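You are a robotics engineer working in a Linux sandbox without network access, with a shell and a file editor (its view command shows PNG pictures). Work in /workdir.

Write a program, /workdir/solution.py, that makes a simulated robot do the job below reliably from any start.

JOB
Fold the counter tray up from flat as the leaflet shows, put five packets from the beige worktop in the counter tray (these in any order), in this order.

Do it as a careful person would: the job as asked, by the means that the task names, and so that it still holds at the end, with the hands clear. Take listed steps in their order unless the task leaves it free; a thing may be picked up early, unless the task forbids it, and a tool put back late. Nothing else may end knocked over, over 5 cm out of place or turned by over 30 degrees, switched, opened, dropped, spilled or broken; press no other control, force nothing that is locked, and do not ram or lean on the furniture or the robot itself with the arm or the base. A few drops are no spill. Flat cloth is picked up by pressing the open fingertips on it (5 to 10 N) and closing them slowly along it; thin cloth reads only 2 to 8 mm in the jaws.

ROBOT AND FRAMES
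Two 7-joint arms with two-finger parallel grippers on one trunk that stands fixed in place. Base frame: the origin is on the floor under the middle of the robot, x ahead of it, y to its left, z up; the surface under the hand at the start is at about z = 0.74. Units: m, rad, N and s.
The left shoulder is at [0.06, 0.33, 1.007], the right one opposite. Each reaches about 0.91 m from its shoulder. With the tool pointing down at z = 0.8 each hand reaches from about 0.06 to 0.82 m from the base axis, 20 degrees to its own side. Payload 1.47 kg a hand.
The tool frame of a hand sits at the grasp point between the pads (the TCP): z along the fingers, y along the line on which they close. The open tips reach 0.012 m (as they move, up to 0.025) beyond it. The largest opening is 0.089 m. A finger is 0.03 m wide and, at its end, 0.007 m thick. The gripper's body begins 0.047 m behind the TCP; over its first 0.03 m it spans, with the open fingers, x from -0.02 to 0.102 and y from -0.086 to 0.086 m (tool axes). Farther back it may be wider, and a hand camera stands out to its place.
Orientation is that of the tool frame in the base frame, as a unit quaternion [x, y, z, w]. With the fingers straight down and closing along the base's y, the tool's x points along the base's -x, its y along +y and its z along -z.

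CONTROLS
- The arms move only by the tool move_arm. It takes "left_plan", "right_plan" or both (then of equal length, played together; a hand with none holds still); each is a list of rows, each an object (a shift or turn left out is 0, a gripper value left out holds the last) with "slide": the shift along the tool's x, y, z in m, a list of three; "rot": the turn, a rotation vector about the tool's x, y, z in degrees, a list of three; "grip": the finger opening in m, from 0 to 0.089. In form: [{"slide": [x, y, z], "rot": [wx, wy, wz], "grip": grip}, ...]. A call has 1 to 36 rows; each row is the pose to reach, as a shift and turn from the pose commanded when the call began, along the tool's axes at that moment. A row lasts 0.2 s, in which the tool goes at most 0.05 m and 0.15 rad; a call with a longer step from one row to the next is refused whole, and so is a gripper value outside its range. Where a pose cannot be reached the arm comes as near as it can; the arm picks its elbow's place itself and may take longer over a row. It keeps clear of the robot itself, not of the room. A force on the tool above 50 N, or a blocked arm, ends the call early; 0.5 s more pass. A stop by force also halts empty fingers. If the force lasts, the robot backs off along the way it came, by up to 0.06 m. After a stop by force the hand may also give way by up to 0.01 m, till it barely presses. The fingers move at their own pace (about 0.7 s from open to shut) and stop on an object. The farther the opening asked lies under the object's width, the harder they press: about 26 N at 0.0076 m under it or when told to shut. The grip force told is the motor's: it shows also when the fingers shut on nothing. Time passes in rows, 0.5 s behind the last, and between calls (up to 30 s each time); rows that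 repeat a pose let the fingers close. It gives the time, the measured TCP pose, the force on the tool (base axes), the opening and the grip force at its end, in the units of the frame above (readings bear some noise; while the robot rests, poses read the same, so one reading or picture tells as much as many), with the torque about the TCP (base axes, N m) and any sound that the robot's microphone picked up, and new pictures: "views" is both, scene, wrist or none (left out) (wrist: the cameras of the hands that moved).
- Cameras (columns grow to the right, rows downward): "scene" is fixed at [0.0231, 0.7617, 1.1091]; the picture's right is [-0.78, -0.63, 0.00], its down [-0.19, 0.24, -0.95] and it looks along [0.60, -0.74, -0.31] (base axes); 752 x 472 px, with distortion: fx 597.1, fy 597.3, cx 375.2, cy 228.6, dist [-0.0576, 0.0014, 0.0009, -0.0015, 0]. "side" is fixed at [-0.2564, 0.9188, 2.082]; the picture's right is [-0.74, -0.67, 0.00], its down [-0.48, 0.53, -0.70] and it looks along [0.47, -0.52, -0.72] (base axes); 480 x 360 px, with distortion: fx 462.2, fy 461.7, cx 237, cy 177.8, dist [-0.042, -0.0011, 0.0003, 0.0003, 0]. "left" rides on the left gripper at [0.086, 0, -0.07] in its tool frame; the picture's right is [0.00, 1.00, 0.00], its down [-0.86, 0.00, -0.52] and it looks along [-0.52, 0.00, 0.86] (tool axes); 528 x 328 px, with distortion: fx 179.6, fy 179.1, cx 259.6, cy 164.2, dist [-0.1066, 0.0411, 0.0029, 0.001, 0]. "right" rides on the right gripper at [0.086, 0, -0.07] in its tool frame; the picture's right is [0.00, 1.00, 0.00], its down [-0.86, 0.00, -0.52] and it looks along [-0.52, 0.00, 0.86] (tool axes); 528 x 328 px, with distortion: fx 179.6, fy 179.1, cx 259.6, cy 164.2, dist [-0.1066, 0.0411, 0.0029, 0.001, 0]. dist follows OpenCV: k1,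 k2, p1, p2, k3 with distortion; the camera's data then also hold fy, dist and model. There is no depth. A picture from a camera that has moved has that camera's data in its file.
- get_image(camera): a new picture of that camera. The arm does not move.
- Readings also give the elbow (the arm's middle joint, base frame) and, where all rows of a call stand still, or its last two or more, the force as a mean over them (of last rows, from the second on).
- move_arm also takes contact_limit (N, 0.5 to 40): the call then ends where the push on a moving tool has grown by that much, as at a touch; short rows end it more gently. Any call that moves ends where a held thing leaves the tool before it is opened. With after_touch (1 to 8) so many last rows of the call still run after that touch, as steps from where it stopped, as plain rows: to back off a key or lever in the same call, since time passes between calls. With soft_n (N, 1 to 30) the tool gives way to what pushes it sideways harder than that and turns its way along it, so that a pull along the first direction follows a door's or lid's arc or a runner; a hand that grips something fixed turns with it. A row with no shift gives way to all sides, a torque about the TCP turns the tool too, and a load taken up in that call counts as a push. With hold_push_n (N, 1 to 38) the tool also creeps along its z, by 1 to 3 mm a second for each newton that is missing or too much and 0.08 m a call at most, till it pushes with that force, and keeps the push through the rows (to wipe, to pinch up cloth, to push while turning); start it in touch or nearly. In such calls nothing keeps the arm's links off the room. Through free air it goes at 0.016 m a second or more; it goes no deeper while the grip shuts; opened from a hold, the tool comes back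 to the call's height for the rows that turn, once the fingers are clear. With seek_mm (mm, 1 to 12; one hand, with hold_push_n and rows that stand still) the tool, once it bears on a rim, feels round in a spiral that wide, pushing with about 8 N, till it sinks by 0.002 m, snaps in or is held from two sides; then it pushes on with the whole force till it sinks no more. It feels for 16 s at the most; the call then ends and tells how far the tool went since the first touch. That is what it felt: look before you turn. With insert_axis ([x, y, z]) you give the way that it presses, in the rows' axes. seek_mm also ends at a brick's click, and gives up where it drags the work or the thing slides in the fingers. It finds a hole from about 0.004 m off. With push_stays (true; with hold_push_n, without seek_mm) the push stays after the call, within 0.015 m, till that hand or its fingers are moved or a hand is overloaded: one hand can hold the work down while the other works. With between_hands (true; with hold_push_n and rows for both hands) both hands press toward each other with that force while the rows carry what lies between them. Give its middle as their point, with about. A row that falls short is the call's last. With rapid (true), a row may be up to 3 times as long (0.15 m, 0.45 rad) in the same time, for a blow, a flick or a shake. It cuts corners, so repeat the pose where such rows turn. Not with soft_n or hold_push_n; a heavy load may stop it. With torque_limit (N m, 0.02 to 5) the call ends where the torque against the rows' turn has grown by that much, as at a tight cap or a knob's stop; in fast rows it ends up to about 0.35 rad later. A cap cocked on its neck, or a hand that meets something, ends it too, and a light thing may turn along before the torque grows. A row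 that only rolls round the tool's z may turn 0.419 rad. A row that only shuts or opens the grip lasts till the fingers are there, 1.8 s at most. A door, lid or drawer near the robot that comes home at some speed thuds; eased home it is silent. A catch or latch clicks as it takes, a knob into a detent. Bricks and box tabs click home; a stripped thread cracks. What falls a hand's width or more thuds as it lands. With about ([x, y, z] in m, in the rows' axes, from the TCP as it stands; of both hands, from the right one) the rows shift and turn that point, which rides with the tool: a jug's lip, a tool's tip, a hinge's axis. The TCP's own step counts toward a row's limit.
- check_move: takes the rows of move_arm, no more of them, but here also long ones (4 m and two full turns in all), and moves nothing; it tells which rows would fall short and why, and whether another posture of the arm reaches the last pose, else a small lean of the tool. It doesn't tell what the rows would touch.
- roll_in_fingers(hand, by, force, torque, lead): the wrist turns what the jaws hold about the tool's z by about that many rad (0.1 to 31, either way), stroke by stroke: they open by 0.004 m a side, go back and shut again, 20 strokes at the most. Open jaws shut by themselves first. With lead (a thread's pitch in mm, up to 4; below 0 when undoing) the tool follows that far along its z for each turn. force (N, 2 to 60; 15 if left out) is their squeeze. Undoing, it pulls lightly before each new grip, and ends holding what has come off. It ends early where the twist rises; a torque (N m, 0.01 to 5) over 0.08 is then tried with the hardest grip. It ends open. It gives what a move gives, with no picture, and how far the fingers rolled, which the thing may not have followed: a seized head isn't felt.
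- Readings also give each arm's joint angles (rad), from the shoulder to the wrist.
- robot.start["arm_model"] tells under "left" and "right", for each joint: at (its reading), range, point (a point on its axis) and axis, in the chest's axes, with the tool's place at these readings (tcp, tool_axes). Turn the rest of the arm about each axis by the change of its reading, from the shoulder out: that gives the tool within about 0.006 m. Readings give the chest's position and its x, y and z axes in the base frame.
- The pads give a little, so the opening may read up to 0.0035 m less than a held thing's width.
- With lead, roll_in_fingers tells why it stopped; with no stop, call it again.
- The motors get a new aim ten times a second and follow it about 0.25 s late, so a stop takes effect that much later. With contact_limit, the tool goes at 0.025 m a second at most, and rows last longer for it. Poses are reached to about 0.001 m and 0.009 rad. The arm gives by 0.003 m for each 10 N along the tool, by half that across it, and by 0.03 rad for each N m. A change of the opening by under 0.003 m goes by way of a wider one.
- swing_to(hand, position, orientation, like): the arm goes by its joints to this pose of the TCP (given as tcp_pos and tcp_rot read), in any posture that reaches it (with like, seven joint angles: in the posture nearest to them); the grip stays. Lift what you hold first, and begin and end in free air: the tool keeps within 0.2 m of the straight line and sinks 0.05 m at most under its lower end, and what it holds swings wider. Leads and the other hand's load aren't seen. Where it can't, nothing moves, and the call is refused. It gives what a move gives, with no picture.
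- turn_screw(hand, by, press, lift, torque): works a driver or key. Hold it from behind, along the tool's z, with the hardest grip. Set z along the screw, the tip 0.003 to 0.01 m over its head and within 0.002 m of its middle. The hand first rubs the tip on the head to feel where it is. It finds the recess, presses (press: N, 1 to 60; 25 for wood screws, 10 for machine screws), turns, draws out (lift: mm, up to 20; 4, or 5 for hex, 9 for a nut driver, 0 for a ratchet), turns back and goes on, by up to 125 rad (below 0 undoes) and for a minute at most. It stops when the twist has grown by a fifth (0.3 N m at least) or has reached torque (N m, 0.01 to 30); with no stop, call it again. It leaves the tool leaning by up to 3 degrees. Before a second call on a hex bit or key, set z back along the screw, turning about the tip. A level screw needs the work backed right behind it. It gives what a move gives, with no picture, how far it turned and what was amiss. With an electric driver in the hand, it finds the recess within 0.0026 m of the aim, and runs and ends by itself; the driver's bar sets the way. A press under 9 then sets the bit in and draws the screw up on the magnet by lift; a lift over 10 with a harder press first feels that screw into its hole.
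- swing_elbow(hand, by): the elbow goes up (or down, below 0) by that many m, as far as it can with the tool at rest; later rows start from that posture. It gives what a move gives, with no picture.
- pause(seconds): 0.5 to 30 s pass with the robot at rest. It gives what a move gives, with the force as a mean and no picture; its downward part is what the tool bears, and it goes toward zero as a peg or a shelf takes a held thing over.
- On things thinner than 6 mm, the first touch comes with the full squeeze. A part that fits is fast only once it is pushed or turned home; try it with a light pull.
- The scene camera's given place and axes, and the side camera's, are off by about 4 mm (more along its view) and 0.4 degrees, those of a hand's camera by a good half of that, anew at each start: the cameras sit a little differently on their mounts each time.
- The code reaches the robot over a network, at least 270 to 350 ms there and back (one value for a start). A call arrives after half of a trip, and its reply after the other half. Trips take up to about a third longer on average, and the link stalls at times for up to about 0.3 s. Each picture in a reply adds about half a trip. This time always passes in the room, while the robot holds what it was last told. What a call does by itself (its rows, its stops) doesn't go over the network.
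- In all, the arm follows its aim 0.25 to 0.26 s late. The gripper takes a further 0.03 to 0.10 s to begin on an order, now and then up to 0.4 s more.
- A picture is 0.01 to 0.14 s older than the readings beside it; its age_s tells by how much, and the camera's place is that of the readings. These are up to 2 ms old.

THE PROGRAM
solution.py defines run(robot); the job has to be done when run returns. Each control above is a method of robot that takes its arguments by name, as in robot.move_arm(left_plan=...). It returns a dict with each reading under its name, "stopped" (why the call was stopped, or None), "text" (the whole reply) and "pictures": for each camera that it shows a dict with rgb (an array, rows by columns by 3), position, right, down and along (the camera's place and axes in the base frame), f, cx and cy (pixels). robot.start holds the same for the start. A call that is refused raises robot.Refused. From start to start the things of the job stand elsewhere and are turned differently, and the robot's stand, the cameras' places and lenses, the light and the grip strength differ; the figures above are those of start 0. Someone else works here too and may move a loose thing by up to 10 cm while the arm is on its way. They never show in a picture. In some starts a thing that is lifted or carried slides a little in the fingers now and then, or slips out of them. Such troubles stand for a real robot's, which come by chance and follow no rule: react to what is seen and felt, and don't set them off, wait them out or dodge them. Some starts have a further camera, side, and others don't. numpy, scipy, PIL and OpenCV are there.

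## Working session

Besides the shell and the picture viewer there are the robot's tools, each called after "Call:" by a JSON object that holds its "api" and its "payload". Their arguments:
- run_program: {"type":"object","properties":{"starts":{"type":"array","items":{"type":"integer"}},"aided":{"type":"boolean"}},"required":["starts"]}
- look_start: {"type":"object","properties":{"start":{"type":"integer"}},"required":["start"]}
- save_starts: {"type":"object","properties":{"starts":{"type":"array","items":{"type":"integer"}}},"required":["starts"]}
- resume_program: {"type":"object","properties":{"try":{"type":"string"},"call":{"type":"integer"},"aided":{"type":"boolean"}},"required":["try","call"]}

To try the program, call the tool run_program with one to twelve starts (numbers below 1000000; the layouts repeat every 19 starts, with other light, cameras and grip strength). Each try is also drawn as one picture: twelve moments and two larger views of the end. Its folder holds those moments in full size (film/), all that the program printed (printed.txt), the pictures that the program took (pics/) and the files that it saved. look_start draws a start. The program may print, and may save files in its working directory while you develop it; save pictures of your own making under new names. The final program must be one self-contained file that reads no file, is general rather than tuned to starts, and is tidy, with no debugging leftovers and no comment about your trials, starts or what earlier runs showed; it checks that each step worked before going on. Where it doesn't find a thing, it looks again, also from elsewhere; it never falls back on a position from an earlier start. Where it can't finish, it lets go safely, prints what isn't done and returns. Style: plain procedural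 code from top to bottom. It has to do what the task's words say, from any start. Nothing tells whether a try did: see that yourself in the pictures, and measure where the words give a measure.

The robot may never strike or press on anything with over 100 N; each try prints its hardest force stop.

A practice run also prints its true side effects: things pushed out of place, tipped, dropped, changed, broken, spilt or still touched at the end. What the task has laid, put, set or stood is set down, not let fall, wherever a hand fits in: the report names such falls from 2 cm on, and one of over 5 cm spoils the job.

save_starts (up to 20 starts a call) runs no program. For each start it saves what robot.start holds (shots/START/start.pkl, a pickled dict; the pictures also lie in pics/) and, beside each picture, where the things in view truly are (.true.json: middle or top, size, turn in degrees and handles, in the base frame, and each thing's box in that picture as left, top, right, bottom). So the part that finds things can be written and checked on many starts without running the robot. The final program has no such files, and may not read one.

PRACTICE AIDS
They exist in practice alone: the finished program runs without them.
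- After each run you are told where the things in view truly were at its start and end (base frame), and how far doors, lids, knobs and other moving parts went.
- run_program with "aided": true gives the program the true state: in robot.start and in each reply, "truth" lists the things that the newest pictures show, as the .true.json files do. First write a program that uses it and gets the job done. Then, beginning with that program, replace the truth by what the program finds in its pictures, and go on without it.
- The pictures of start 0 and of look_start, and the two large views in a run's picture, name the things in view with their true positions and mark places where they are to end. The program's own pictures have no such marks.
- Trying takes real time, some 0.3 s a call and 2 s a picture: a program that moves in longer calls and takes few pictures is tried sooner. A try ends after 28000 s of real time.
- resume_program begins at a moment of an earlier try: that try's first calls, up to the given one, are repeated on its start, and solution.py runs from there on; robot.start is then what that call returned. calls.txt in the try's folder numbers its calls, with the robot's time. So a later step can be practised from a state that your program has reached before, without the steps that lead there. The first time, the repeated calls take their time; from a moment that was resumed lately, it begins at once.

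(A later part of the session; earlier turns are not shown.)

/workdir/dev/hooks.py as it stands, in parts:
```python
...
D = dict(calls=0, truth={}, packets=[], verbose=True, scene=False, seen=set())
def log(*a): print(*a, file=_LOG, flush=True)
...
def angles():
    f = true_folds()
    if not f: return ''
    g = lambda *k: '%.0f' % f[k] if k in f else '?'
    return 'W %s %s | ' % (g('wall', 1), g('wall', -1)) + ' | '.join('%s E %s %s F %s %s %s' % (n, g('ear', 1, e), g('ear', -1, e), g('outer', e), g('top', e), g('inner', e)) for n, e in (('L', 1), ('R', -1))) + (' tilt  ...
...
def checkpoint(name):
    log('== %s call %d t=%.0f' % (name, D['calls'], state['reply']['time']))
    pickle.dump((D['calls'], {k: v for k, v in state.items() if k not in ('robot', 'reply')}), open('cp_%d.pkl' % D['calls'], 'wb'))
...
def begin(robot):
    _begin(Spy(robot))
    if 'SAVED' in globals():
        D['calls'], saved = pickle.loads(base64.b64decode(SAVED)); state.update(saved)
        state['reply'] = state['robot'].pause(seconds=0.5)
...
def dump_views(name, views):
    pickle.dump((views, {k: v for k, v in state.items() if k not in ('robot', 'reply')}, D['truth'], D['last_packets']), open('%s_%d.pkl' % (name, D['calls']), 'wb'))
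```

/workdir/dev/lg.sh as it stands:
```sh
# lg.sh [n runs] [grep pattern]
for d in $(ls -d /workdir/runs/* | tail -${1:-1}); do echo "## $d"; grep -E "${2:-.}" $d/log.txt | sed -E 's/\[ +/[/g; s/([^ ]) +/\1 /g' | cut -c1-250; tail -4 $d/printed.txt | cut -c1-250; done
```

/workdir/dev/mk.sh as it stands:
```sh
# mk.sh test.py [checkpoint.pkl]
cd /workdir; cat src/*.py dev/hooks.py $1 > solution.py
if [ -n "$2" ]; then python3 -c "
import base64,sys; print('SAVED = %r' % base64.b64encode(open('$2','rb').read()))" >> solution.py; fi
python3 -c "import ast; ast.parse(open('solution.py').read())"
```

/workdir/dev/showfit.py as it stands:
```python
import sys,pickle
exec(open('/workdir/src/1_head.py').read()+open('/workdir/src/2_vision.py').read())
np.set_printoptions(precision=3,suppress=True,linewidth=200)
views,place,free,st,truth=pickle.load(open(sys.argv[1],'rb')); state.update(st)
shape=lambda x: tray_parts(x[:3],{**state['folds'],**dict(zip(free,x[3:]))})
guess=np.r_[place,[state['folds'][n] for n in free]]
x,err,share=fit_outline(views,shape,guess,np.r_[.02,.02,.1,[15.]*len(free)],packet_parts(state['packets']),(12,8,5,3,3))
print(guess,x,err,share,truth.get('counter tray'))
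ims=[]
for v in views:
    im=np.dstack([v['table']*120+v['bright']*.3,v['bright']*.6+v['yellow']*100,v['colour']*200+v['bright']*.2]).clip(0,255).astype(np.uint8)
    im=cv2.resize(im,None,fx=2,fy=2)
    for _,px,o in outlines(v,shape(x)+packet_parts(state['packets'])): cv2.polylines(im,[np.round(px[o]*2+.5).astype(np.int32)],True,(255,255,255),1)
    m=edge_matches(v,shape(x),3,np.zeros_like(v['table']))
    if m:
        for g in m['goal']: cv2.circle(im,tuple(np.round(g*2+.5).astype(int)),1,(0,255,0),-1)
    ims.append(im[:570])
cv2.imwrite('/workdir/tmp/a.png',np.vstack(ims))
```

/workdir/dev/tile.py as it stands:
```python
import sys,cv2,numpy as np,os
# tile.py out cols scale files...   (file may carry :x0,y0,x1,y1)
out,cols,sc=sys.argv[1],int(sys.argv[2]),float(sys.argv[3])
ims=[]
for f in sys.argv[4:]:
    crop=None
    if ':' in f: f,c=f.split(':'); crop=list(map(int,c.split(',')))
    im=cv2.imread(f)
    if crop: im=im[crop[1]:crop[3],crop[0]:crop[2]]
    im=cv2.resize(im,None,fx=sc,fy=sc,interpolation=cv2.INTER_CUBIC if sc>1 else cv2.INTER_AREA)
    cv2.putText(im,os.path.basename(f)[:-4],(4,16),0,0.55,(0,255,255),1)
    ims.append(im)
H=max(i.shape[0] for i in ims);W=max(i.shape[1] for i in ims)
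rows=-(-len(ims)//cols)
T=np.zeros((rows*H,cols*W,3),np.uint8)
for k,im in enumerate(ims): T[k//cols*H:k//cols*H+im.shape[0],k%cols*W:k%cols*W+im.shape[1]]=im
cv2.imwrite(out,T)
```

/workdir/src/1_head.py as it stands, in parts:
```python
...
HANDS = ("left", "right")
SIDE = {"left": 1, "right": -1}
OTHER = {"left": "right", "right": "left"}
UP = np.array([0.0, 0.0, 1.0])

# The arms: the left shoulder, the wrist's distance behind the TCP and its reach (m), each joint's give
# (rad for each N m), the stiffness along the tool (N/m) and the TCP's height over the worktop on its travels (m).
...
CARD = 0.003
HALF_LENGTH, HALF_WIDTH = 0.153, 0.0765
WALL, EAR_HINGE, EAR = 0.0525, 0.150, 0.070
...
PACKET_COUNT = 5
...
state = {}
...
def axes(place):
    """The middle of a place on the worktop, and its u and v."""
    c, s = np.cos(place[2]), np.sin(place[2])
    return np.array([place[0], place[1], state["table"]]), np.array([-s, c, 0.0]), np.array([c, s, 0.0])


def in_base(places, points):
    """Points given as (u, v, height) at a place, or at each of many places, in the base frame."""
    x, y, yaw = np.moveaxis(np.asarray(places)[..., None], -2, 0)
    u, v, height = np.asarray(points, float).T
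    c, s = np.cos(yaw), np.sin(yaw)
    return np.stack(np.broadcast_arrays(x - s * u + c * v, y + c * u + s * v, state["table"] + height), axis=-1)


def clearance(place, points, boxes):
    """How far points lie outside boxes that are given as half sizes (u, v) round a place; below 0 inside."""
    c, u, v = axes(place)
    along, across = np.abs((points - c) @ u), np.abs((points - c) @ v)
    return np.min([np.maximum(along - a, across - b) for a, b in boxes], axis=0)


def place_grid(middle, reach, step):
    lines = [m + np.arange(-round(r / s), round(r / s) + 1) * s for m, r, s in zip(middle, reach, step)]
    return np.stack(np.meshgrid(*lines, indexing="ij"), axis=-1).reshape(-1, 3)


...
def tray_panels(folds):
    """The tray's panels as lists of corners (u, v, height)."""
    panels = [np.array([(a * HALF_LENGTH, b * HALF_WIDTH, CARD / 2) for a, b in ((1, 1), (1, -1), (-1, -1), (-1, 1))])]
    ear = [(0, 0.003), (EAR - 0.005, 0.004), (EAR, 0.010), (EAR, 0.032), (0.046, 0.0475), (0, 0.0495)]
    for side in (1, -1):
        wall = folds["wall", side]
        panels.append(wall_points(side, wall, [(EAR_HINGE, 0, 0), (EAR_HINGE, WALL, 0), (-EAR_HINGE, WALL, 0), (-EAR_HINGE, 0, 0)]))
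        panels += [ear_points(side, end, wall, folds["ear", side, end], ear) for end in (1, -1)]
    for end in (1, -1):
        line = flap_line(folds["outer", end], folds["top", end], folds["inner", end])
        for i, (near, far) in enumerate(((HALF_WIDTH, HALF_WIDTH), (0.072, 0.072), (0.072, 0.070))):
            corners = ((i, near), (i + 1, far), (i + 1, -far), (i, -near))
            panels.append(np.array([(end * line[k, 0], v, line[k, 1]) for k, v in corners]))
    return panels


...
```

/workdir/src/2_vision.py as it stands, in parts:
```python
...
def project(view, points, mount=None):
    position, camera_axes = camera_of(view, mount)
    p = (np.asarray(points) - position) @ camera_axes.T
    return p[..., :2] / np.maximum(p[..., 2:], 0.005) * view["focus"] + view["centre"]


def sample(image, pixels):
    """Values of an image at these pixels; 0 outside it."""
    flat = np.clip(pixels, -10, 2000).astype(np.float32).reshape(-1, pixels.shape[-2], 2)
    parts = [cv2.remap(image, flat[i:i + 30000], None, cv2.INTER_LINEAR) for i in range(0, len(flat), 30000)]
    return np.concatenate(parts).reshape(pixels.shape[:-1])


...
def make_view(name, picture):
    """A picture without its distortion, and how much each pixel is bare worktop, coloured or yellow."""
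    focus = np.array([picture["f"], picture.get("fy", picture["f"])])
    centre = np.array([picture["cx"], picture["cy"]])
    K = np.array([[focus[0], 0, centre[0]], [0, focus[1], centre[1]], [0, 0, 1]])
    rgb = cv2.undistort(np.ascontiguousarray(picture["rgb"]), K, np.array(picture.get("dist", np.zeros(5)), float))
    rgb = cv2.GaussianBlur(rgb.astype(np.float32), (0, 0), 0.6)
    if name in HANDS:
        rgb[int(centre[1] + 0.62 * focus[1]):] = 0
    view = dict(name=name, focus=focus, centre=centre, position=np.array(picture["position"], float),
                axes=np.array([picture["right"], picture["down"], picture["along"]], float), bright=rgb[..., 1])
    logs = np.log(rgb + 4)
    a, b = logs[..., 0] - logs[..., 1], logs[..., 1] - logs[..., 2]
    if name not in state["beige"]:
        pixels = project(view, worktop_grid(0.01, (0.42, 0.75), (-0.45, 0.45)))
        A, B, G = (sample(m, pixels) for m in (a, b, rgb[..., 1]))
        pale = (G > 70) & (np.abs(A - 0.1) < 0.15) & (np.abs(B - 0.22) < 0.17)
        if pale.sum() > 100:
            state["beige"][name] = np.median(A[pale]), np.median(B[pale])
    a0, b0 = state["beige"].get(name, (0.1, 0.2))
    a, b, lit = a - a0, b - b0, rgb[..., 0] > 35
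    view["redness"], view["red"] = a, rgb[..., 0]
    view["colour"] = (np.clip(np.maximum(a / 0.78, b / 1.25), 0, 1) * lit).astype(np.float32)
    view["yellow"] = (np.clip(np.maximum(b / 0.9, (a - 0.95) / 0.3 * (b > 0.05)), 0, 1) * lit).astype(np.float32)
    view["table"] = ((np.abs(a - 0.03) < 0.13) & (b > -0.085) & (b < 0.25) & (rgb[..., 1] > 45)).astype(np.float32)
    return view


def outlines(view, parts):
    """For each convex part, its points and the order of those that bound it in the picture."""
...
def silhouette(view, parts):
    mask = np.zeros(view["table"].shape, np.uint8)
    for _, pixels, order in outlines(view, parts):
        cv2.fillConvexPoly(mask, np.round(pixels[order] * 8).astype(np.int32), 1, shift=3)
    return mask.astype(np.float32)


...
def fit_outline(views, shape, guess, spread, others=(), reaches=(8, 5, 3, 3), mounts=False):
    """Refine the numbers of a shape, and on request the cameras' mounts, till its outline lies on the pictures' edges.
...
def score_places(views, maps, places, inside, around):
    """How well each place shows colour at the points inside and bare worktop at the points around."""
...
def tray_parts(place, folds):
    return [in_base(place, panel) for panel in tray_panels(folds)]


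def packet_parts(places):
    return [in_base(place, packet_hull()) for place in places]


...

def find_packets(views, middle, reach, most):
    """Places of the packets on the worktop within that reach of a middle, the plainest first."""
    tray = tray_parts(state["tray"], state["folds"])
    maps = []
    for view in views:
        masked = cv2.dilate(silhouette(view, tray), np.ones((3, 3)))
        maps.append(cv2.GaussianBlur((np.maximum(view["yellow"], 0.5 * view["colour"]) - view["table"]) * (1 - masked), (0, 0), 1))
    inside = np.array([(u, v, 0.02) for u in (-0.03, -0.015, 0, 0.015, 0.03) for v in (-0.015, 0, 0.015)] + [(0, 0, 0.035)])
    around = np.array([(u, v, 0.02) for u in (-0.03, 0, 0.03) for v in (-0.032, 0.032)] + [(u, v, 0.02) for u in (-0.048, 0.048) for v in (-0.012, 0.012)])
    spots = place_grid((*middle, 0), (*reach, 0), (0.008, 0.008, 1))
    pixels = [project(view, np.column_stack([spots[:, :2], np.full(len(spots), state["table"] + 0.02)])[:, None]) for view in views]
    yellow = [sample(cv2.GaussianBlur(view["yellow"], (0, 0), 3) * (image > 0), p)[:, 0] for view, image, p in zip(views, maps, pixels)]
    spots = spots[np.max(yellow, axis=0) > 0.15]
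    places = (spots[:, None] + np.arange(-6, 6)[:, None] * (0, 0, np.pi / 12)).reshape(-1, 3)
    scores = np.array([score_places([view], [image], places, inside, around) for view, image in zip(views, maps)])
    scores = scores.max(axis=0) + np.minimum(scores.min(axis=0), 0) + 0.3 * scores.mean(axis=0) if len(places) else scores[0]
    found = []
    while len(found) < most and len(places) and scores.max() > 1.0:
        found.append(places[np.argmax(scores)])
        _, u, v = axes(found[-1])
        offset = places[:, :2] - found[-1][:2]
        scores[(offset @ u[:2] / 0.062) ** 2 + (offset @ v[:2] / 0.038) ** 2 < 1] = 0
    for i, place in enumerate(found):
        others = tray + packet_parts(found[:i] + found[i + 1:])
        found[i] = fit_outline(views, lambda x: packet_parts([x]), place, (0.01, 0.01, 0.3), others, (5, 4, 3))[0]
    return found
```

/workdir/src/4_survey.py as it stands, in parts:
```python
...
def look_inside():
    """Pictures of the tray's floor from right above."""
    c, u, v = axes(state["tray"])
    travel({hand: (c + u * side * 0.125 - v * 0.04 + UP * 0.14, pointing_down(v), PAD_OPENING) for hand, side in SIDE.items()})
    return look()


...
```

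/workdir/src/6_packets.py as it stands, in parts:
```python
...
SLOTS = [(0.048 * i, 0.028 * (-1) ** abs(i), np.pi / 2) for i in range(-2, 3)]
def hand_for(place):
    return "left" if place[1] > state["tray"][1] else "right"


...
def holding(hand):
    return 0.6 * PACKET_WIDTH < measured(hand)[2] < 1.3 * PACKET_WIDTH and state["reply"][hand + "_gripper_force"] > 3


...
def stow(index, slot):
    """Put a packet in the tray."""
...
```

```bash
cd /workdir; tail -2 runs/061_start2/calls.txt; cat > dev/t7.py <<'E'
def run(robot):
    begin(robot); D['scene'] = False
    try:
        state['packets'].sort(key=lambda p: abs(p[1]))
        n = sum(hand_for(p) == 'right' for p in state['packets'])
        slots = {'left': SLOTS[n:], 'right': SLOTS[:n][::-1]}
        while state['packets']:
            try: stow(0, slots[hand_for(state['packets'][0])].pop(0))
            except Failed as e:
                log('FAILED', e)
                if any(holding(h) for h in HANDS): raise
            dump_views('inside', look_inside())
        checkpoint('done')
    except Failed as e:
        import traceback; log('FAILED', e, [(f.name, f.lineno) for f in traceback.extract_tb(e.__traceback__)][1:3], angles()); state['robot'].get_image(camera='scene')
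E
sh dev/mk.sh dev/t7.py runs/061_start2/cp_225.pkl
```

```text
224 521.6 s get_image
225 522.2 s get_image
```

Call:
{"api": "resume_program", "payload": {"try": "061_start2", "call": 225, "aided": true}}

```text
start 2: the program ran to its end; ended at 699 s after 85 calls; force stops 0; side effects: none; picture: runs/062_start2/film.png
truly, at the start (base frame, m): counter tray middle [0.56, -0.008, 0.741], turned 95.0 degrees; packet middle [0.716, 0.296, 0.76], turned -57.0 degrees; counter tray inside top [0.556, -0.009, 0.743], turned 95.0 degrees; packet middle [0.473, -0.378, 0.76], turned -61.0 degrees; packet middle [0.702, -0.295, 0.76], turned -93.0 degrees; packet middle [0.569, 0.354, 0.76], turned -82.0 degrees; packet middle [0.458, 0.342, 0.76], turned -96.0 degrees; counter tray left back ear middle [0.474, -0.2, 0.741], turned to 0.0 degrees (shut 90.0, open 0.0); counter tray right back ear middle [0.444, 0.167, 0.741], turned to 0.0 degrees (shut 90.0, open 0.0); counter tray right outer wall middle [0.546, 0.171, 0.741], turned to 0.0 degrees (shut 90.0, open 0.0); counter tray right wall top middle [0.543, 0.201, 0.741], turned to 0.0 degrees (shut 90.0, open 0.0); counter tray right inner wall middle [0.541, 0.23, 0.741], turned to 0.0 degrees (shut 90.0, open 0.0); counter tray left outer wall middle [0.575, -0.188, 0.741], turned to 0.0 degrees (shut 90.0, open 0.0); counter tray back wall middle [0.458, -0.017, 0.741], turned to 0.0 degrees (shut 90.0, open 0.0); counter tray left wall top middle [0.578, -0.217, 0.741], turned to 0.0 degrees (shut 90.0, open 0.0); counter tray left inner wall middle [0.58, -0.247, 0.741], turned to 0.0 degrees (shut 90.0, open 0.0)
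truly, at the end (base frame, m): counter tray middle [0.498, 0.013, 0.741], turned 98.0 degrees; packet middle [0.511, 0.112, 0.763], turned -172.0 degrees; counter tray inside top [0.494, 0.012, 0.743], turned 98.0 degrees; packet middle [0.476, -0.04, 0.763], turned 9.0 degrees; packet middle [0.526, 0.018, 0.763], turned -172.0 degrees; packet middle [0.463, 0.057, 0.763], turned -172.0 degrees; packet middle [0.539, -0.079, 0.763], turned 8.0 degrees; counter tray left wall top middle [0.52, -0.136, 0.794], turned to 93.2 degrees (shut 90.0, open 0.0); counter tray right wall top middle [0.477, 0.161, 0.795], turned to 89.4 degrees (shut 90.0, open 0.0); counter tray right back ear middle [0.433, 0.155, 0.769], turned to 89.6 degrees (shut 90.0, open 0.0); counter tray left back ear middle [0.476, -0.142, 0.769], turned to 89.6 degrees (shut 90.0, open 0.0); counter tray left inner wall middle [0.519, -0.132, 0.768], turned to 86.0 degrees (shut 90.0, open 0.0); counter tray right inner wall middle [0.477, 0.158, 0.768], turned to 89.8 degrees (shut 90.0, open 0.0); counter tray left outer wall middle [0.52, -0.139, 0.768], turned to 89.5 degrees (shut 90.0, open 0.0); counter tray right outer wall middle [0.476, 0.165, 0.768], turned to 89.4 degrees (shut 90.0, open 0.0); counter tray left front ear middle [0.563, -0.13, 0.769], turned to 89.6 degrees (shut 90.0, open 0.0)
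truly, parts that move: counter tray left back ear turns from 90 (shut) to 0 (open) degrees: 0 at the start, 0 to 90.8 on the way, 89.6 at the end; counter tray right back ear turns from 90 (shut) to 0 (open) degrees: 0 at the start, 0 to 89.6 on the way, 89.6 at the end; counter tray right outer wall turns from 90 (shut) to 0 (open) degrees: 0 at the start, 0 to 89.4 on the way, 89.4 at the end; counter tray right wall top turns from 90 (shut) to 0 (open) degrees: 0 at the start, 0 to 89.5 on the way, 89.4 at the end; counter tray right inner wall turns from 90 (shut) to 0 (open) degrees: 0 at the start, 0 to 89.8 on the way, 89.8 at the end; counter tray left outer wall turns from 90 (shut) to 0 (open) degrees: 0 at the start, 0 to 90.5 on the way, 89.5 at the end; counter tray back wall turns from 90 (shut) to 0 (open) degrees: 0 at the start, 0 to 86.1 on the way, 86.1 at the end; counter tray left wall top turns from 90 (shut) to 0 (open) degrees: 0 at the start, 0 to 98.4 on the way, 93.2 at the end
```

```bash
cd /workdir; sh dev/lg.sh 1 | tail -50; ls runs/062_start2 runs/062_start2/pics | tr '\n' ' ' | sed 's/[0-9]*_[a-z]*.json //g'
```

```text
## /workdir/runs/062_start2
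   232 pick:11 r e[2. 1. 0.2] f[0 -1 1] g66.3/0 
   233 lower:2 r e[2.5 1.1 1.1] f[-1 0 0] g66.3/0 
   234 pick:13 r e[-0.3 0.2 1.3] f[0 0 1] g37.9/27 
  confirmed err [-0.1 -0. 0.5] share 0.87 sd [0.1 0.2 0.1]
      STOP 240 stopped in row 16 (right hand): the force on the tool changed by as much as was asked; the commanded pose now lies on the row's li
   240 set_down:5 r e[-1.2 -0.7 6.1] f[0 0 0] g37.9/27 
   241 set_down:11 r e[-1.2 -0.3 -0.2] f[0 -1 1] g46.9/0 
   242 set_down:12 r e[0.2 1. -0.1] f[0 0 0] g46.9/0 
   249 pick:11 l e[0.6 2.6 1.8] f[-1 0 0] g65.7/0 
   250 lower:2 l e[-1.3 -1.9 0.6] f[0 0 1] g65.7/0 
   251 pick:13 l e[-1.4 -1.9 1.3] f[0 -1 1] g37.7/26 
  confirmed err [-1.1 -0.9 0.3] share 0.88 sd [0.3 0.3 0.1]
      STOP 257 stopped in row 16 (left hand): the force on the tool changed by as much as was asked; the commanded pose now lies on the row's lin
   257 set_down:5 l e[1.6 1.5 6.5] f[0 0 0] g37.7/26 
   258 set_down:11 l e[-0.1 -0. 0. ] f[0 0 0] g47.4/0 
   259 set_down:12 l e[0.2 0.4 -1.3] f[0 0 1] g47.4/0 
   266 pick:11 l e[0.6 1.4 1.1] f[-1 0 0] g66.5/0 
   267 lower:2 l e[-0.2 1.7 0.2] f[0 1 0] g66.5/0 
   268 pick:13 l e[-0.2 1.8 0.3] f[0 -1 -1] g37.2/26 
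  confirmed err [-0.9 -0.8 0.3] share 0.90 sd [0.1 0.2 0.1]
      STOP 273 stopped in row 16 (left hand): the force on the tool changed by as much as was asked; the commanded pose now lies on the row's lin
   273 set_down:5 l e[0.4 0.6 5.1] f[0 0 0] g37.2/26 
   274 set_down:11 l e[-0.5 -0.3 -0.5] f[0 0 0] g47.0/0 
   275 set_down:12 l e[0.2 -1.7 0. ] f[-1 -1 -1] g47.0/0 
   282 pick:11 r e[-0.3 0.8 -0.4] f[0 0 1] g65.6/0 
   283 lower:2 r e[-1. 0.6 0.8] f[1 -1 0] g65.6/0 
   284 pick:13 r e[-0.8 0.6 1.1] f[-1 0 0] g37.7/27 
  confirmed err [0.1 -0.6 0.5] share 0.80 sd [0.3 0.3 0.2]
      STOP 289 stopped in row 16 (right hand): the force on the tool changed by as much as was asked; the commanded pose now lies on the row's li
   289 set_down:5 r e[-0.3 0.6 8.8] f[0 0 0] g37.7/27 
   290 set_down:11 r e[0. -0.3 0.2] f[0 0 0] g46.9/0 
   291 set_down:12 r e[0. 1.1 1.8] f[0 -1 0] g46.9/0 
   298 pick:11 l e[-1.6 -0.1 1.4] f[1 0 0] g66.3/0 
   299 lower:2 l e[-0.1 1.1 2.2] f[0 1 0] g66.3/0 
   300 pick:13 l e[-0.1 1.1 2.5] f[1 0 0] g37.1/21 
  confirmed err [-0.8 0.1 0.4] share 0.77 sd [0.4 0.3 0.2]
      STOP 305 stopped in row 16 (left hand): the force on the tool changed by as much as was asked; the commanded pose now lies on the row's lin
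   305 set_down:5 l e[-0.2 0.3 7.5] f[1 0 0] g37.1/22 
   306 set_down:11 l e[-0.1 -0.9 0.1] f[1 0 0] g46.9/0 
   307 set_down:12 l e[-1.1 -2. -0.9] f[0 0 0] g46.9/0 
== done call 310 t=698
runs/062_start2: calls.txt cp_310.pkl film film.png inside_245.pkl inside_262.pkl inside_278.pkl inside_294.pkl inside_310.pkl log.txt pics printed.txt solution.py  runs/062_start2/pics: 266_right.png 272_right.png 278_left.png 279_right.png 286_left.png 287_right.png 290_left.png 297_left.png 298_right.png 304_left.png 305_right.png 308_left.png 314_left.png 315_right.png 321_left.png 322_right.png 325_right.png 331_left.png 332_right.png 338_left.png 339_right.png 342_left.png 348_left.png 349_right.png 355_left.png 356_right.png 
```

```bash
cd /workdir; P=runs/062_start2/pics; python3 dev/tile.py tmp/a.png 2 1.3 $P/321_left.png $P/322_right.png $P/355_left.png $P/356_right.png
```

```text
(no output)
```

View /workdir/tmp/a.png

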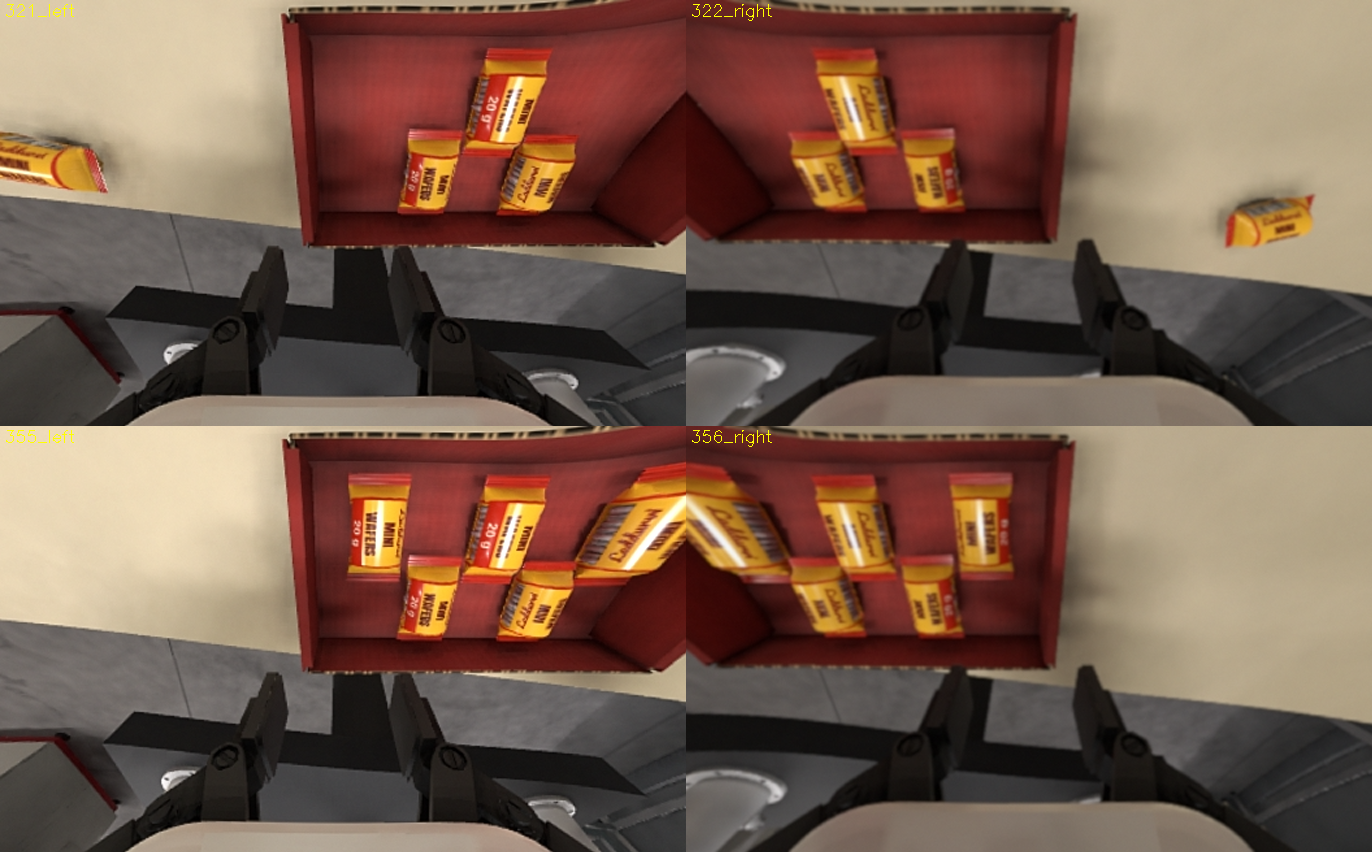

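```bash
cd /workdir; python3 - <<'E'
s=open('src/2_vision.py').read()
i=s.index('def find_packets(')
s=s[:i]+'''def search_packets(views, maps, spots, most):
    """Places of packets at these spots, the plainest first, from maps that are 1 on a packet and -1 beside one."""
    inside = np.array([(u, v, 0.02) for u in (-0.03, -0.015, 0, 0.015, 0.03) for v in (-0.015, 0, 0.015)] + [(0, 0, 0.035)])
    around = np.array([(u, v, 0.02) for u in (-0.03, 0, 0.03) for v in (-0.032, 0.032)] + [(u, v, 0.02) for u in (-0.048, 0.048) for v in (-0.012, 0.012)])
    maps = [cv2.GaussianBlur(image.astype(np.float32), (0, 0), 1) for image in maps]
    pixels = [project(view, in_base(spots, [(0, 0, 0.02)])) for view in views]
    yellow = [sample(cv2.GaussianBlur(view["yellow"], (0, 0), 3) * (image > 0), p)[:, 0] for view, image, p in zip(views, maps, pixels)]
    spots = spots[np.max(yellow, axis=0) > 0.15]
    places = (spots[:, None] + np.arange(-6, 6)[:, None] * (0, 0, np.pi / 12)).reshape(-1, 3)
    scores = np.array([score_places([view], [image], places, inside, around) for view, image in zip(views, maps)])
    scores = scores.max(axis=0) + np.minimum(scores.min(axis=0), 0) + 0.3 * scores.mean(axis=0)
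    found = []
    while len(found) < most and len(places) and scores.max() > 1.0:
        found.append(places[np.argmax(scores)])
        state.setdefault("dbg", []).append(round(scores.max(), 2))
        _, u, v = axes(found[-1])
        offset = places[:, :2] - found[-1][:2]
        scores[(offset @ u[:2] / 0.062) ** 2 + (offset @ v[:2] / 0.038) ** 2 < 1] = 0
    state.setdefault("dbg", []).append(("rest", round(scores.max(), 2)) if len(places) else None)
    return found


def find_packets(views, middle, reach, most):
    """Places of the packets on the worktop within that reach of a middle."""
    tray = tray_parts(state["tray"], state["folds"])
    maps = [(np.maximum(view["yellow"], 0.5 * view["colour"]) - view["table"]) * (1 - cv2.dilate(silhouette(view, tray), np.ones((3, 3))))
            for view in views]
    found = search_packets(views, maps, place_grid((*middle, 0), (*reach, 0), (0.008, 0.008, 1)), most)
    for i, place in enumerate(found):
        others = tray + packet_parts(found[:i] + found[i + 1:])
        found[i] = fit_outline(views, lambda x: packet_parts([x]), place, (0.01, 0.01, 0.3), others, (5, 4, 3))[0]
    return found


def find_inside(views):
    """Places of the packets in the tray, which stand out from its red."""
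    rim = in_base(state["tray"], [(a * (HALF_LENGTH - 0.008), b * (HALF_WIDTH - 0.004), WALL) for a, b in ((1, 1), (1, -1), (-1, -1), (-1, 1))])
    maps = []
    for view in views:
        opening = silhouette(view, [rim]) * (view["bright"] > 0)
        wrapper = np.maximum(np.clip((0.7 - view["redness"]) / 0.25, 0, 1), view["yellow"] * (view["red"] > 100)) * opening
        wrapper = cv2.morphologyEx(wrapper.astype(np.float32), cv2.MORPH_CLOSE, np.ones((5, 5)))
        maps.append((2 * wrapper - 1) * opening)
    spots = place_grid((*state["tray"][:2], 0), (0.16, 0.16, 0), (0.005, 0.005, 1))
    spots = spots[clearance(state["tray"], in_base(spots, [(0, 0, 0)])[:, 0], [(HALF_LENGTH, HALF_WIDTH)]) < -0.015]
    state["dbgmaps"] = maps
    return search_packets(views, maps, spots, PACKET_COUNT)
'''
open('src/2_vision.py','w').write(s)
E
cat > dev/inside.py <<'E'
import sys,pickle,glob
exec(open('/workdir/src/1_head.py').read()+open('/workdir/src/2_vision.py').read())
np.set_printoptions(precision=0,suppress=True,linewidth=200)
ims=[]
for f in sys.argv[1:]:
    views,st,truth,pk=pickle.load(open(f,'rb')); state.clear(); state.update(st)
    found=find_inside(views)
    P={tuple(p['centre']):p for p in pk if clearance(state['tray'],np.array(p['centre']),[(.15,.08)])<0}
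    def err(q):
        if not P: return None
        p=min(P.values(),key=lambda p:np.hypot(*(q[:2]-p['centre'][:2]))); return np.r_[(q[:2]-p['centre'][:2])*1000,(np.degrees(q[2])+90-p['yaw']+90)%180-90]
    print(f[-30:],len(found),'of',len(P),state.get('dbg'),*[err(q) for q in found])
    row=[]
    for v,m in zip(views,state['dbgmaps']):
        im=np.dstack([(m+1)*100,(m+1)*100,v['red']*.8]).clip(0,255).astype(np.uint8).copy()
        for _,px,o in outlines(v,packet_parts(found)): cv2.polylines(im,[np.round(px[o]).astype(np.int32)],True,(0,255,0),1)
        row.append(im[:200])
    ims.append(np.hstack(row))
cv2.imwrite('/workdir/tmp/a.png',np.vstack(ims[-6:]))
E
python3 dev/inside.py runs/052_start2/inside_220.pkl runs/062_start2/inside_*.pkl
```

```text
runs/052_start2/inside_220.pkl 1 of 1 [np.float64(2.21), ('rest', np.float64(0.13))] [-2. -4.  0.]
runs/062_start2/inside_245.pkl 1 of 1 [np.float64(2.47), ('rest', np.float64(0.0))] [-3. -2.  6.]
runs/062_start2/inside_262.pkl 2 of 2 [np.float64(2.42), np.float64(2.29), ('rest', np.float64(0.0))] [-4.  4. -8.] [-4. -3.  6.]
runs/062_start2/inside_278.pkl 3 of 3 [np.float64(2.28), np.float64(2.28), np.float64(2.17), ('rest', np.float64(0.21))] [-4.  2. -9.] [-6.  5. 22.] [-4.  4. -8.]
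runs/062_start2/inside_294.pkl 4 of 4 [np.float64(2.34), np.float64(2.22), np.float64(2.19), np.float64(2.12), ('rest', np.float64(0.87))] [-5.  5. 22.] [-3. -6. 22.] [-3. -3. -9.] [-1.  1. -8.]
runs/062_start2/inside_310.pkl 5 of 5 [np.float64(2.16), np.float64(2.16), np.float64(2.12), np.float64(2.11), np.float64(1.97), ('rest', np.float64(0.26))] [-4. -2. -9.] [-4.  5. 22.] [-2.  2. -8.] [-6. -4.  7.] [-4.  1. -8.]
```

View /workdir/tmp/a.png

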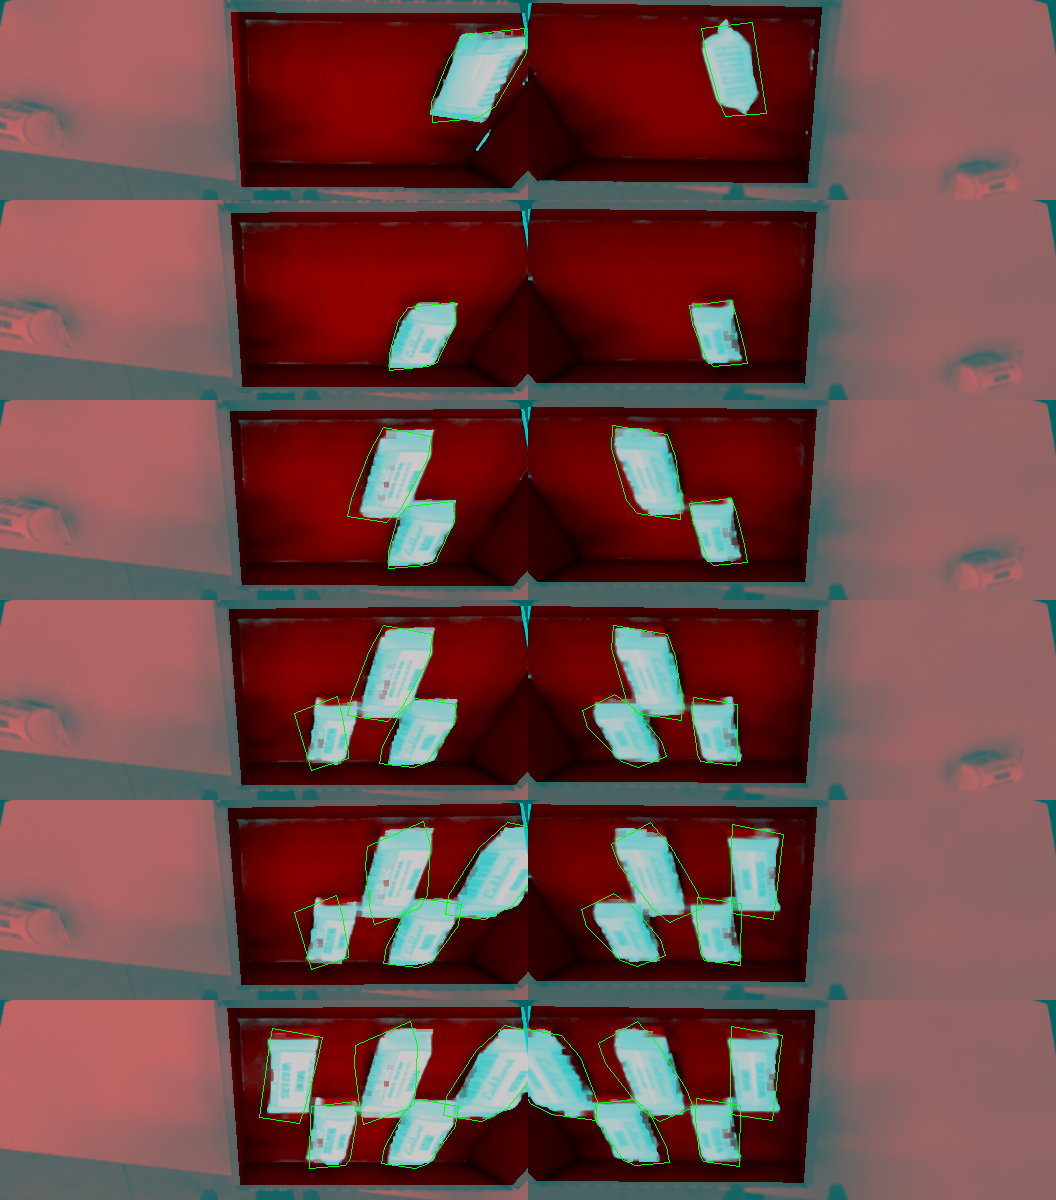

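```bash
cd /workdir; cat > tmp/col.py <<'E'
import sys,pickle,glob
exec(open('/workdir/src/1_head.py').read()+open('/workdir/src/2_vision.py').read())
np.set_printoptions(precision=2,suppress=True,linewidth=200)
views,st,truth,pk=pickle.load(open('runs/062_start2/inside_310.pkl','rb')); state.update(st)
for v in views:
    def st_(pts,name):
        p=project(v,in_base(state['tray'],pts))[None]
        print(v['name'],name,'a',np.percentile(sample(v['redness'],p),[5,50,95]),'red',np.percentile(sample(v['red'],p),[5,50,95]),'yellow',np.percentile(sample(v['yellow'],p),[5,50,95]))
    s=SIDE[v['name']]
    st_([(s*u,w,.003) for u in np.linspace(.08,.135,8) for w in np.linspace(-.07,-.03,8)]+[(s*.048,w,.003) for w in np.linspace(.03,.07,8)],'floor')
    st_([(s*u,-.075,h) for u in np.linspace(.08,.135,8) for h in np.linspace(.01,.04,8)],'near wall')
    st_([(s*u,.075,h) for u in np.linspace(.0,.135,8) for h in np.linspace(.01,.04,8)],'far wall')
    st_([(s*.1445,w,h) for w in np.linspace(-.06,.06,8) for h in np.linspace(.01,.04,8)],'end wall')
    st_([(s*.096+u,.028+w,.023) for u in np.linspace(-.015,.015,8) for w in (-.034,.034)],'seal')
    st_([(s*.096+u,.028+w,.04) for u in np.linspace(-.012,.012,8) for w in np.linspace(-.02,.02,8)],'body')
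# flat blank in all shots
for n in range(19):
    S=pickle.load(open('shots/%d/start.pkl'%n,'rb')); state.update(beige={},mount={h:np.zeros(6) for h in HANDS})
    out=[]
    for h in HANDS:
        v=make_view(h,S['pictures'][h]); m=(v['colour']>.9)&(v['yellow']<.9)
        out.append('%s a %s red %s'%(h[0],np.percentile(v['redness'][m],[5,50,95]),np.percentile(v['red'][m],[5,50,95]).astype(int)))
    print(n,*out)
E
python3 tmp/col.py
```

```text
left floor a [0.72 0.84 0.97] red [ 62.11  95.68 156.01] yellow [-0. -0.  0.]
left near wall a [1.02 1.13 1.23] red [47.55 65.6  85.04] yellow [0.   0.   0.14]
left far wall a [0.74 0.8  0.87] red [ 62.22  91.27 119.1 ] yellow [ 0. -0. -0.]
left end wall a [1.07 1.16 1.23] red [59.96 70.06 78.33] yellow [0. 0. 0.]
left seal a [0.66 0.78 0.92] red [120.14 177.21 197.99] yellow [0.   0.   0.05]
left body a [-0.05  0.27  0.81] red [145.06 228.08 254.69] yellow [0.   0.57 1.  ]
right floor a [0.74 0.87 1.05] red [ 51.02  75.76 129.68] yellow [-0.  0.  0.]
right near wall a [1.13 1.2  1.32] red [35.79 49.77 65.19] yellow [0.  0.  0.5]
right far wall a [0.76 0.83 0.89] red [52.98 74.05 92.85] yellow [ 0. -0. -0.]
right end wall a [0.92 1.02 1.08] red [53.74 61.78 66.61] yellow [0. 0. 0.]
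right seal a [0.63 0.74 0.84] red [119.46 149.11 162.87] yellow [-0.    0.02  0.1 ]
right body a [0.   0.24 0.46] red [118.09 181.81 243.17] yellow [0.04 0.79 1.  ]
0 l a [0.71 0.76 0.81] red [124 177 185] r a [0.72 0.77 0.82] red [106 159 166]
1 l a [0.72 0.77 0.81] red [132 140 145] r a [0.72 0.77 0.83] red [101 144 152]
2 l a [0.71 0.76 0.81] red [140 184 193] r a [0.72 0.76 0.81] red [127 169 180]
3 l a [0.71 0.76 0.82] red [118 162 166] r a [0.71 0.76 0.81] red [117 159 165]
4 l a [0.72 0.76 0.82] red [133 201 215] r a [0.72 0.77 0.83] red [106 164 178]
5 l a [0.72 0.77 0.82] red [123 169 179] r a [0.72 0.77 0.83] red [110 158 169]
6 l a [0.73 0.78 0.84] red [111 127 132] r a [0.73 0.78 0.83] red [125 145 150]
7 l a [0.72 0.76 0.81] red [140 172 180] r a [0.71 0.76 0.81] red [130 177 186]
8 l a [0.72 0.77 0.82] red [128 172 182] r a [0.73 0.77 0.83] red [115 164 173]
9 l a [0.72 0.77 0.82] red [118 148 155] r a [0.72 0.76 0.81] red [130 164 172]
10 l a [0.72 0.77 0.82] red [123 165 174] r a [0.71 0.76 0.81] red [129 181 188]
11 l a [0.72 0.77 0.83] red [111 146 153] r a [0.72 0.76 0.82] red [124 173 180]
12 l a [0.71 0.75 0.8 ] red [165 180 187] r a [0.71 0.74 0.79] red [164 224 229]
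13 l a [0.71 0.76 0.81] red [157 169 175] r a [0.71 0.75 0.81] red [120 172 178]
14 l a [0.72 0.78 0.83] red [110 151 160] r a [0.73 0.78 0.84] red [107 150 159]
15 l a [0.72 0.77 0.82] red [153 173 181] r a [0.71 0.76 0.81] red [145 186 195]
16 l a [0.72 0.77 0.82] red [103 152 159] r a [0.72 0.77 0.83] red [102 150 158]
17 l a [0.72 0.77 0.83] red [140 158 163] r a [0.72 0.77 0.83] red [107 151 158]
18 l a [0.71 0.76 0.81] red [137 148 154] r a [0.72 0.77 0.83] red [116 133 139]
```

```bash
cd /workdir; python3 - <<'E'
s=open('src/2_vision.py').read()
i=s.index('def search_packets(')
s=s[:i]+'''def search_packets(views, spots, most, screens=()):
    """Places of the packets at these spots, the plainest first. Screens are parts that may hide them."""
    inside = np.array([(u, v, 0.02) for u in (-0.03, -0.015, 0, 0.015, 0.03) for v in (-0.015, 0, 0.015)] + [(0, 0, 0.035)])
    around = np.array([(u, v, 0.02) for u in (-0.03, 0, 0.03) for v in (-0.032, 0.032)] + [(u, v, 0.02) for u in (-0.048, 0.048) for v in (-0.012, 0.012)])
    maps, yellow = [], []
    for view in views:
        free = 1 - cv2.dilate(silhouette(view, screens), np.ones((3, 3)))
        maps.append(cv2.GaussianBlur((np.maximum(view["yellow"], 0.5 * view["colour"]) - view["ground"]) * free, (0, 0), 1))
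        yellow.append(sample(cv2.GaussianBlur(view["yellow"], (0, 0), 3) * (maps[-1] > 0), project(view, in_base(spots, [(0, 0, 0.02)])))[:, 0])
    places = (spots[np.max(yellow, axis=0) > 0.15, None] + np.arange(-6, 6)[:, None] * (0, 0, np.pi / 12)).reshape(-1, 3)
    scores = np.array([score_places([view], [image], places, inside, around) for view, image in zip(views, maps)])
    scores = scores.max(axis=0) + np.minimum(scores.min(axis=0), 0) + 0.3 * scores.mean(axis=0)
    found = []
    while len(found) < most and len(places) and scores.max() > 1.0:
        found.append(places[np.argmax(scores)])
        _, u, v = axes(found[-1])
        offset = places[:, :2] - found[-1][:2]
        scores[(offset @ u[:2] / 0.062) ** 2 + (offset @ v[:2] / 0.038) ** 2 < 1] = 0
    for i, place in enumerate(found):
        others = list(screens) + packet_parts(found[:i] + found[i + 1:])
        found[i] = fit_outline(views, lambda x: packet_parts([x]), place, (0.01, 0.01, 0.3), others, (5, 4, 3))[0]
    return found


def find_packets(views, middle, reach, most):
    """Places of the packets on the worktop within that reach of a middle."""
    spots = place_grid((*middle, 0), (*reach, 0), (0.008, 0.008, 1))
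    return search_packets(views, spots, most, tray_parts(state["tray"], state["folds"]))


def find_inside(views):
    """Places of the packets in the tray, where its red floor is the ground that they stand out from."""
    rim = in_base(state["tray"], [(a * (HALF_LENGTH - 0.008), b * (HALF_WIDTH - 0.004), WALL) for a, b in CORNERS])
    inner = []
    for view in views:
        opening = silhouette(view, [rim]) * (view["bright"] > 0)
        wrapper = cv2.morphologyEx(np.clip((0.62 - view["redness"]) / 0.2, 0, 1) * opening, cv2.MORPH_CLOSE, np.ones((5, 5)))
        inner.append({**view, "position": view["position"] - UP * CARD, "colour": wrapper, "yellow": wrapper, "ground": opening - wrapper})
    spots = place_grid((0, 0, 0), (HALF_LENGTH - 0.02, HALF_WIDTH - 0.015, 0), (0.006, 0.006, 1))
    return search_packets(inner, in_base(state["tray"], spots) * (1, 1, 0), PACKET_COUNT)
'''
s=s.replace('view["table"]','view["ground"]').replace('''    view["redness"], view["red"] = a, rgb[..., 0]
''','''    view["redness"] = a.astype(np.float32)
''')
open('src/2_vision.py','w').write(s)
s=open('src/4_survey.py').read().replace('view["table"]','view["ground"]'); open('src/4_survey.py','w').write(s)
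s=open('src/1_head.py').read()
s=s.replace('''UP = np.array([0.0, 0.0, 1.0])
''','''UP = np.array([0.0, 0.0, 1.0])
CORNERS = (1, 1), (1, -1), (-1, -1), (-1, 1)
''').replace('for a, b in ((1, 1), (1, -1), (-1, -1), (-1, 1))])]','for a, b in CORNERS])]')
open('src/1_head.py','w').write(s)
s=open('dev/inside.py').read()
s=s.replace("    found=find_inside(views)\n","    for v in views: v.setdefault('ground',v.get('table')); v['redness']=v['redness'].astype(np.float32)\n    found=find_inside(views)\n").replace("state.get('dbg'),","").replace("for v,m in zip(views,state['dbgmaps']):","for v in views:\n        m=np.clip((.62-v['redness'])/.2,0,1)*2-1").replace("v['red']*.8","v['bright']*1.5")
open('dev/inside.py','w').write(s)
E
sed -i "s/v\['table'\]/v['ground']/g; s/state.update(st)/state.update(st); views=[{k:(x.astype(np.float32) if getattr(x,'dtype',0)==np.float16 else x) for k,x in w.items()} for w in views]/" dev/showfit.py
python3 dev/inside.py runs/052_start2/inside_220.pkl runs/062_start2/inside_*.pkl
```

```text
runs/052_start2/inside_220.pkl 1 of 1 [-7. -8. 25.]
runs/062_start2/inside_245.pkl 1 of 1 [ 5. -0.  2.]
runs/062_start2/inside_262.pkl 2 of 2 [ 2.  1. 13.] [-10.   2.  -1.]
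runs/062_start2/inside_278.pkl 3 of 3 [ 1.  3. -5.] [ 5. -0.  4.] [5. 4. 0.]
runs/062_start2/inside_294.pkl 4 of 4 [4. 4. 0.] [-8. -4.  1.] [5. 4. 0.] [-7. -3. 55.]
runs/062_start2/inside_310.pkl 5 of 5 [ 5. -0. -9.] [ 5. -2. -1.] [5. 4. 1.] [ -1.  -3. -36.] [-11.   4. -15.]
```

```bash
cd /workdir; for L in 0.060 0.066; do sed "s/^ims=\[\]/ims=[]; PACKET_LENGTH=$L/" dev/inside.py > tmp/i2.py; python3 tmp/i2.py runs/052_start2/inside_220.pkl runs/062_start2/inside_*.pkl; done
```

```text
runs/052_start2/inside_220.pkl 1 of 1 [-2. -4. 25.]
runs/062_start2/inside_245.pkl 1 of 1 [-0. -2.  0.]
runs/062_start2/inside_262.pkl 2 of 2 [-0. -3. -0.] [-12.   2.  -1.]
runs/062_start2/inside_278.pkl 3 of 3 [-1.  3. -2.] [-0. -2. -0.] [-2.  3.  0.]
runs/062_start2/inside_294.pkl 4 of 4 [-1.  3. -1.] [-9. -4.  1.] [-2.  3.  0.] [-6. -2. 52.]
runs/062_start2/inside_310.pkl 5 of 5 [-1.  2. -3.] [-1. -2. -1.] [-2.  3.  0.] [ -2.  -2. -35.] [-13.   4. -16.]
runs/052_start2/inside_220.pkl 1 of 1 [-3. -6. 28.]
runs/062_start2/inside_245.pkl 1 of 1 [-3. -3.  0.]
runs/062_start2/inside_262.pkl 2 of 2 [-2. -3.  1.] [-14.   2.  -4.]
runs/062_start2/inside_278.pkl 3 of 3 [-3.  3. -2.] [-3. -2.  1.] [0. 4. 0.]
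runs/062_start2/inside_294.pkl 4 of 4 [-3.  3. -1.] [-11.  -5.   6.] [0. 4. 1.] [-6. -1. 53.]
runs/062_start2/inside_310.pkl 5 of 5 [-3.  2. -1.] [-2. -3.  1.] [0. 3. 0.] [ -2.  -2. -35.] [ -9.   2. -21.]
```

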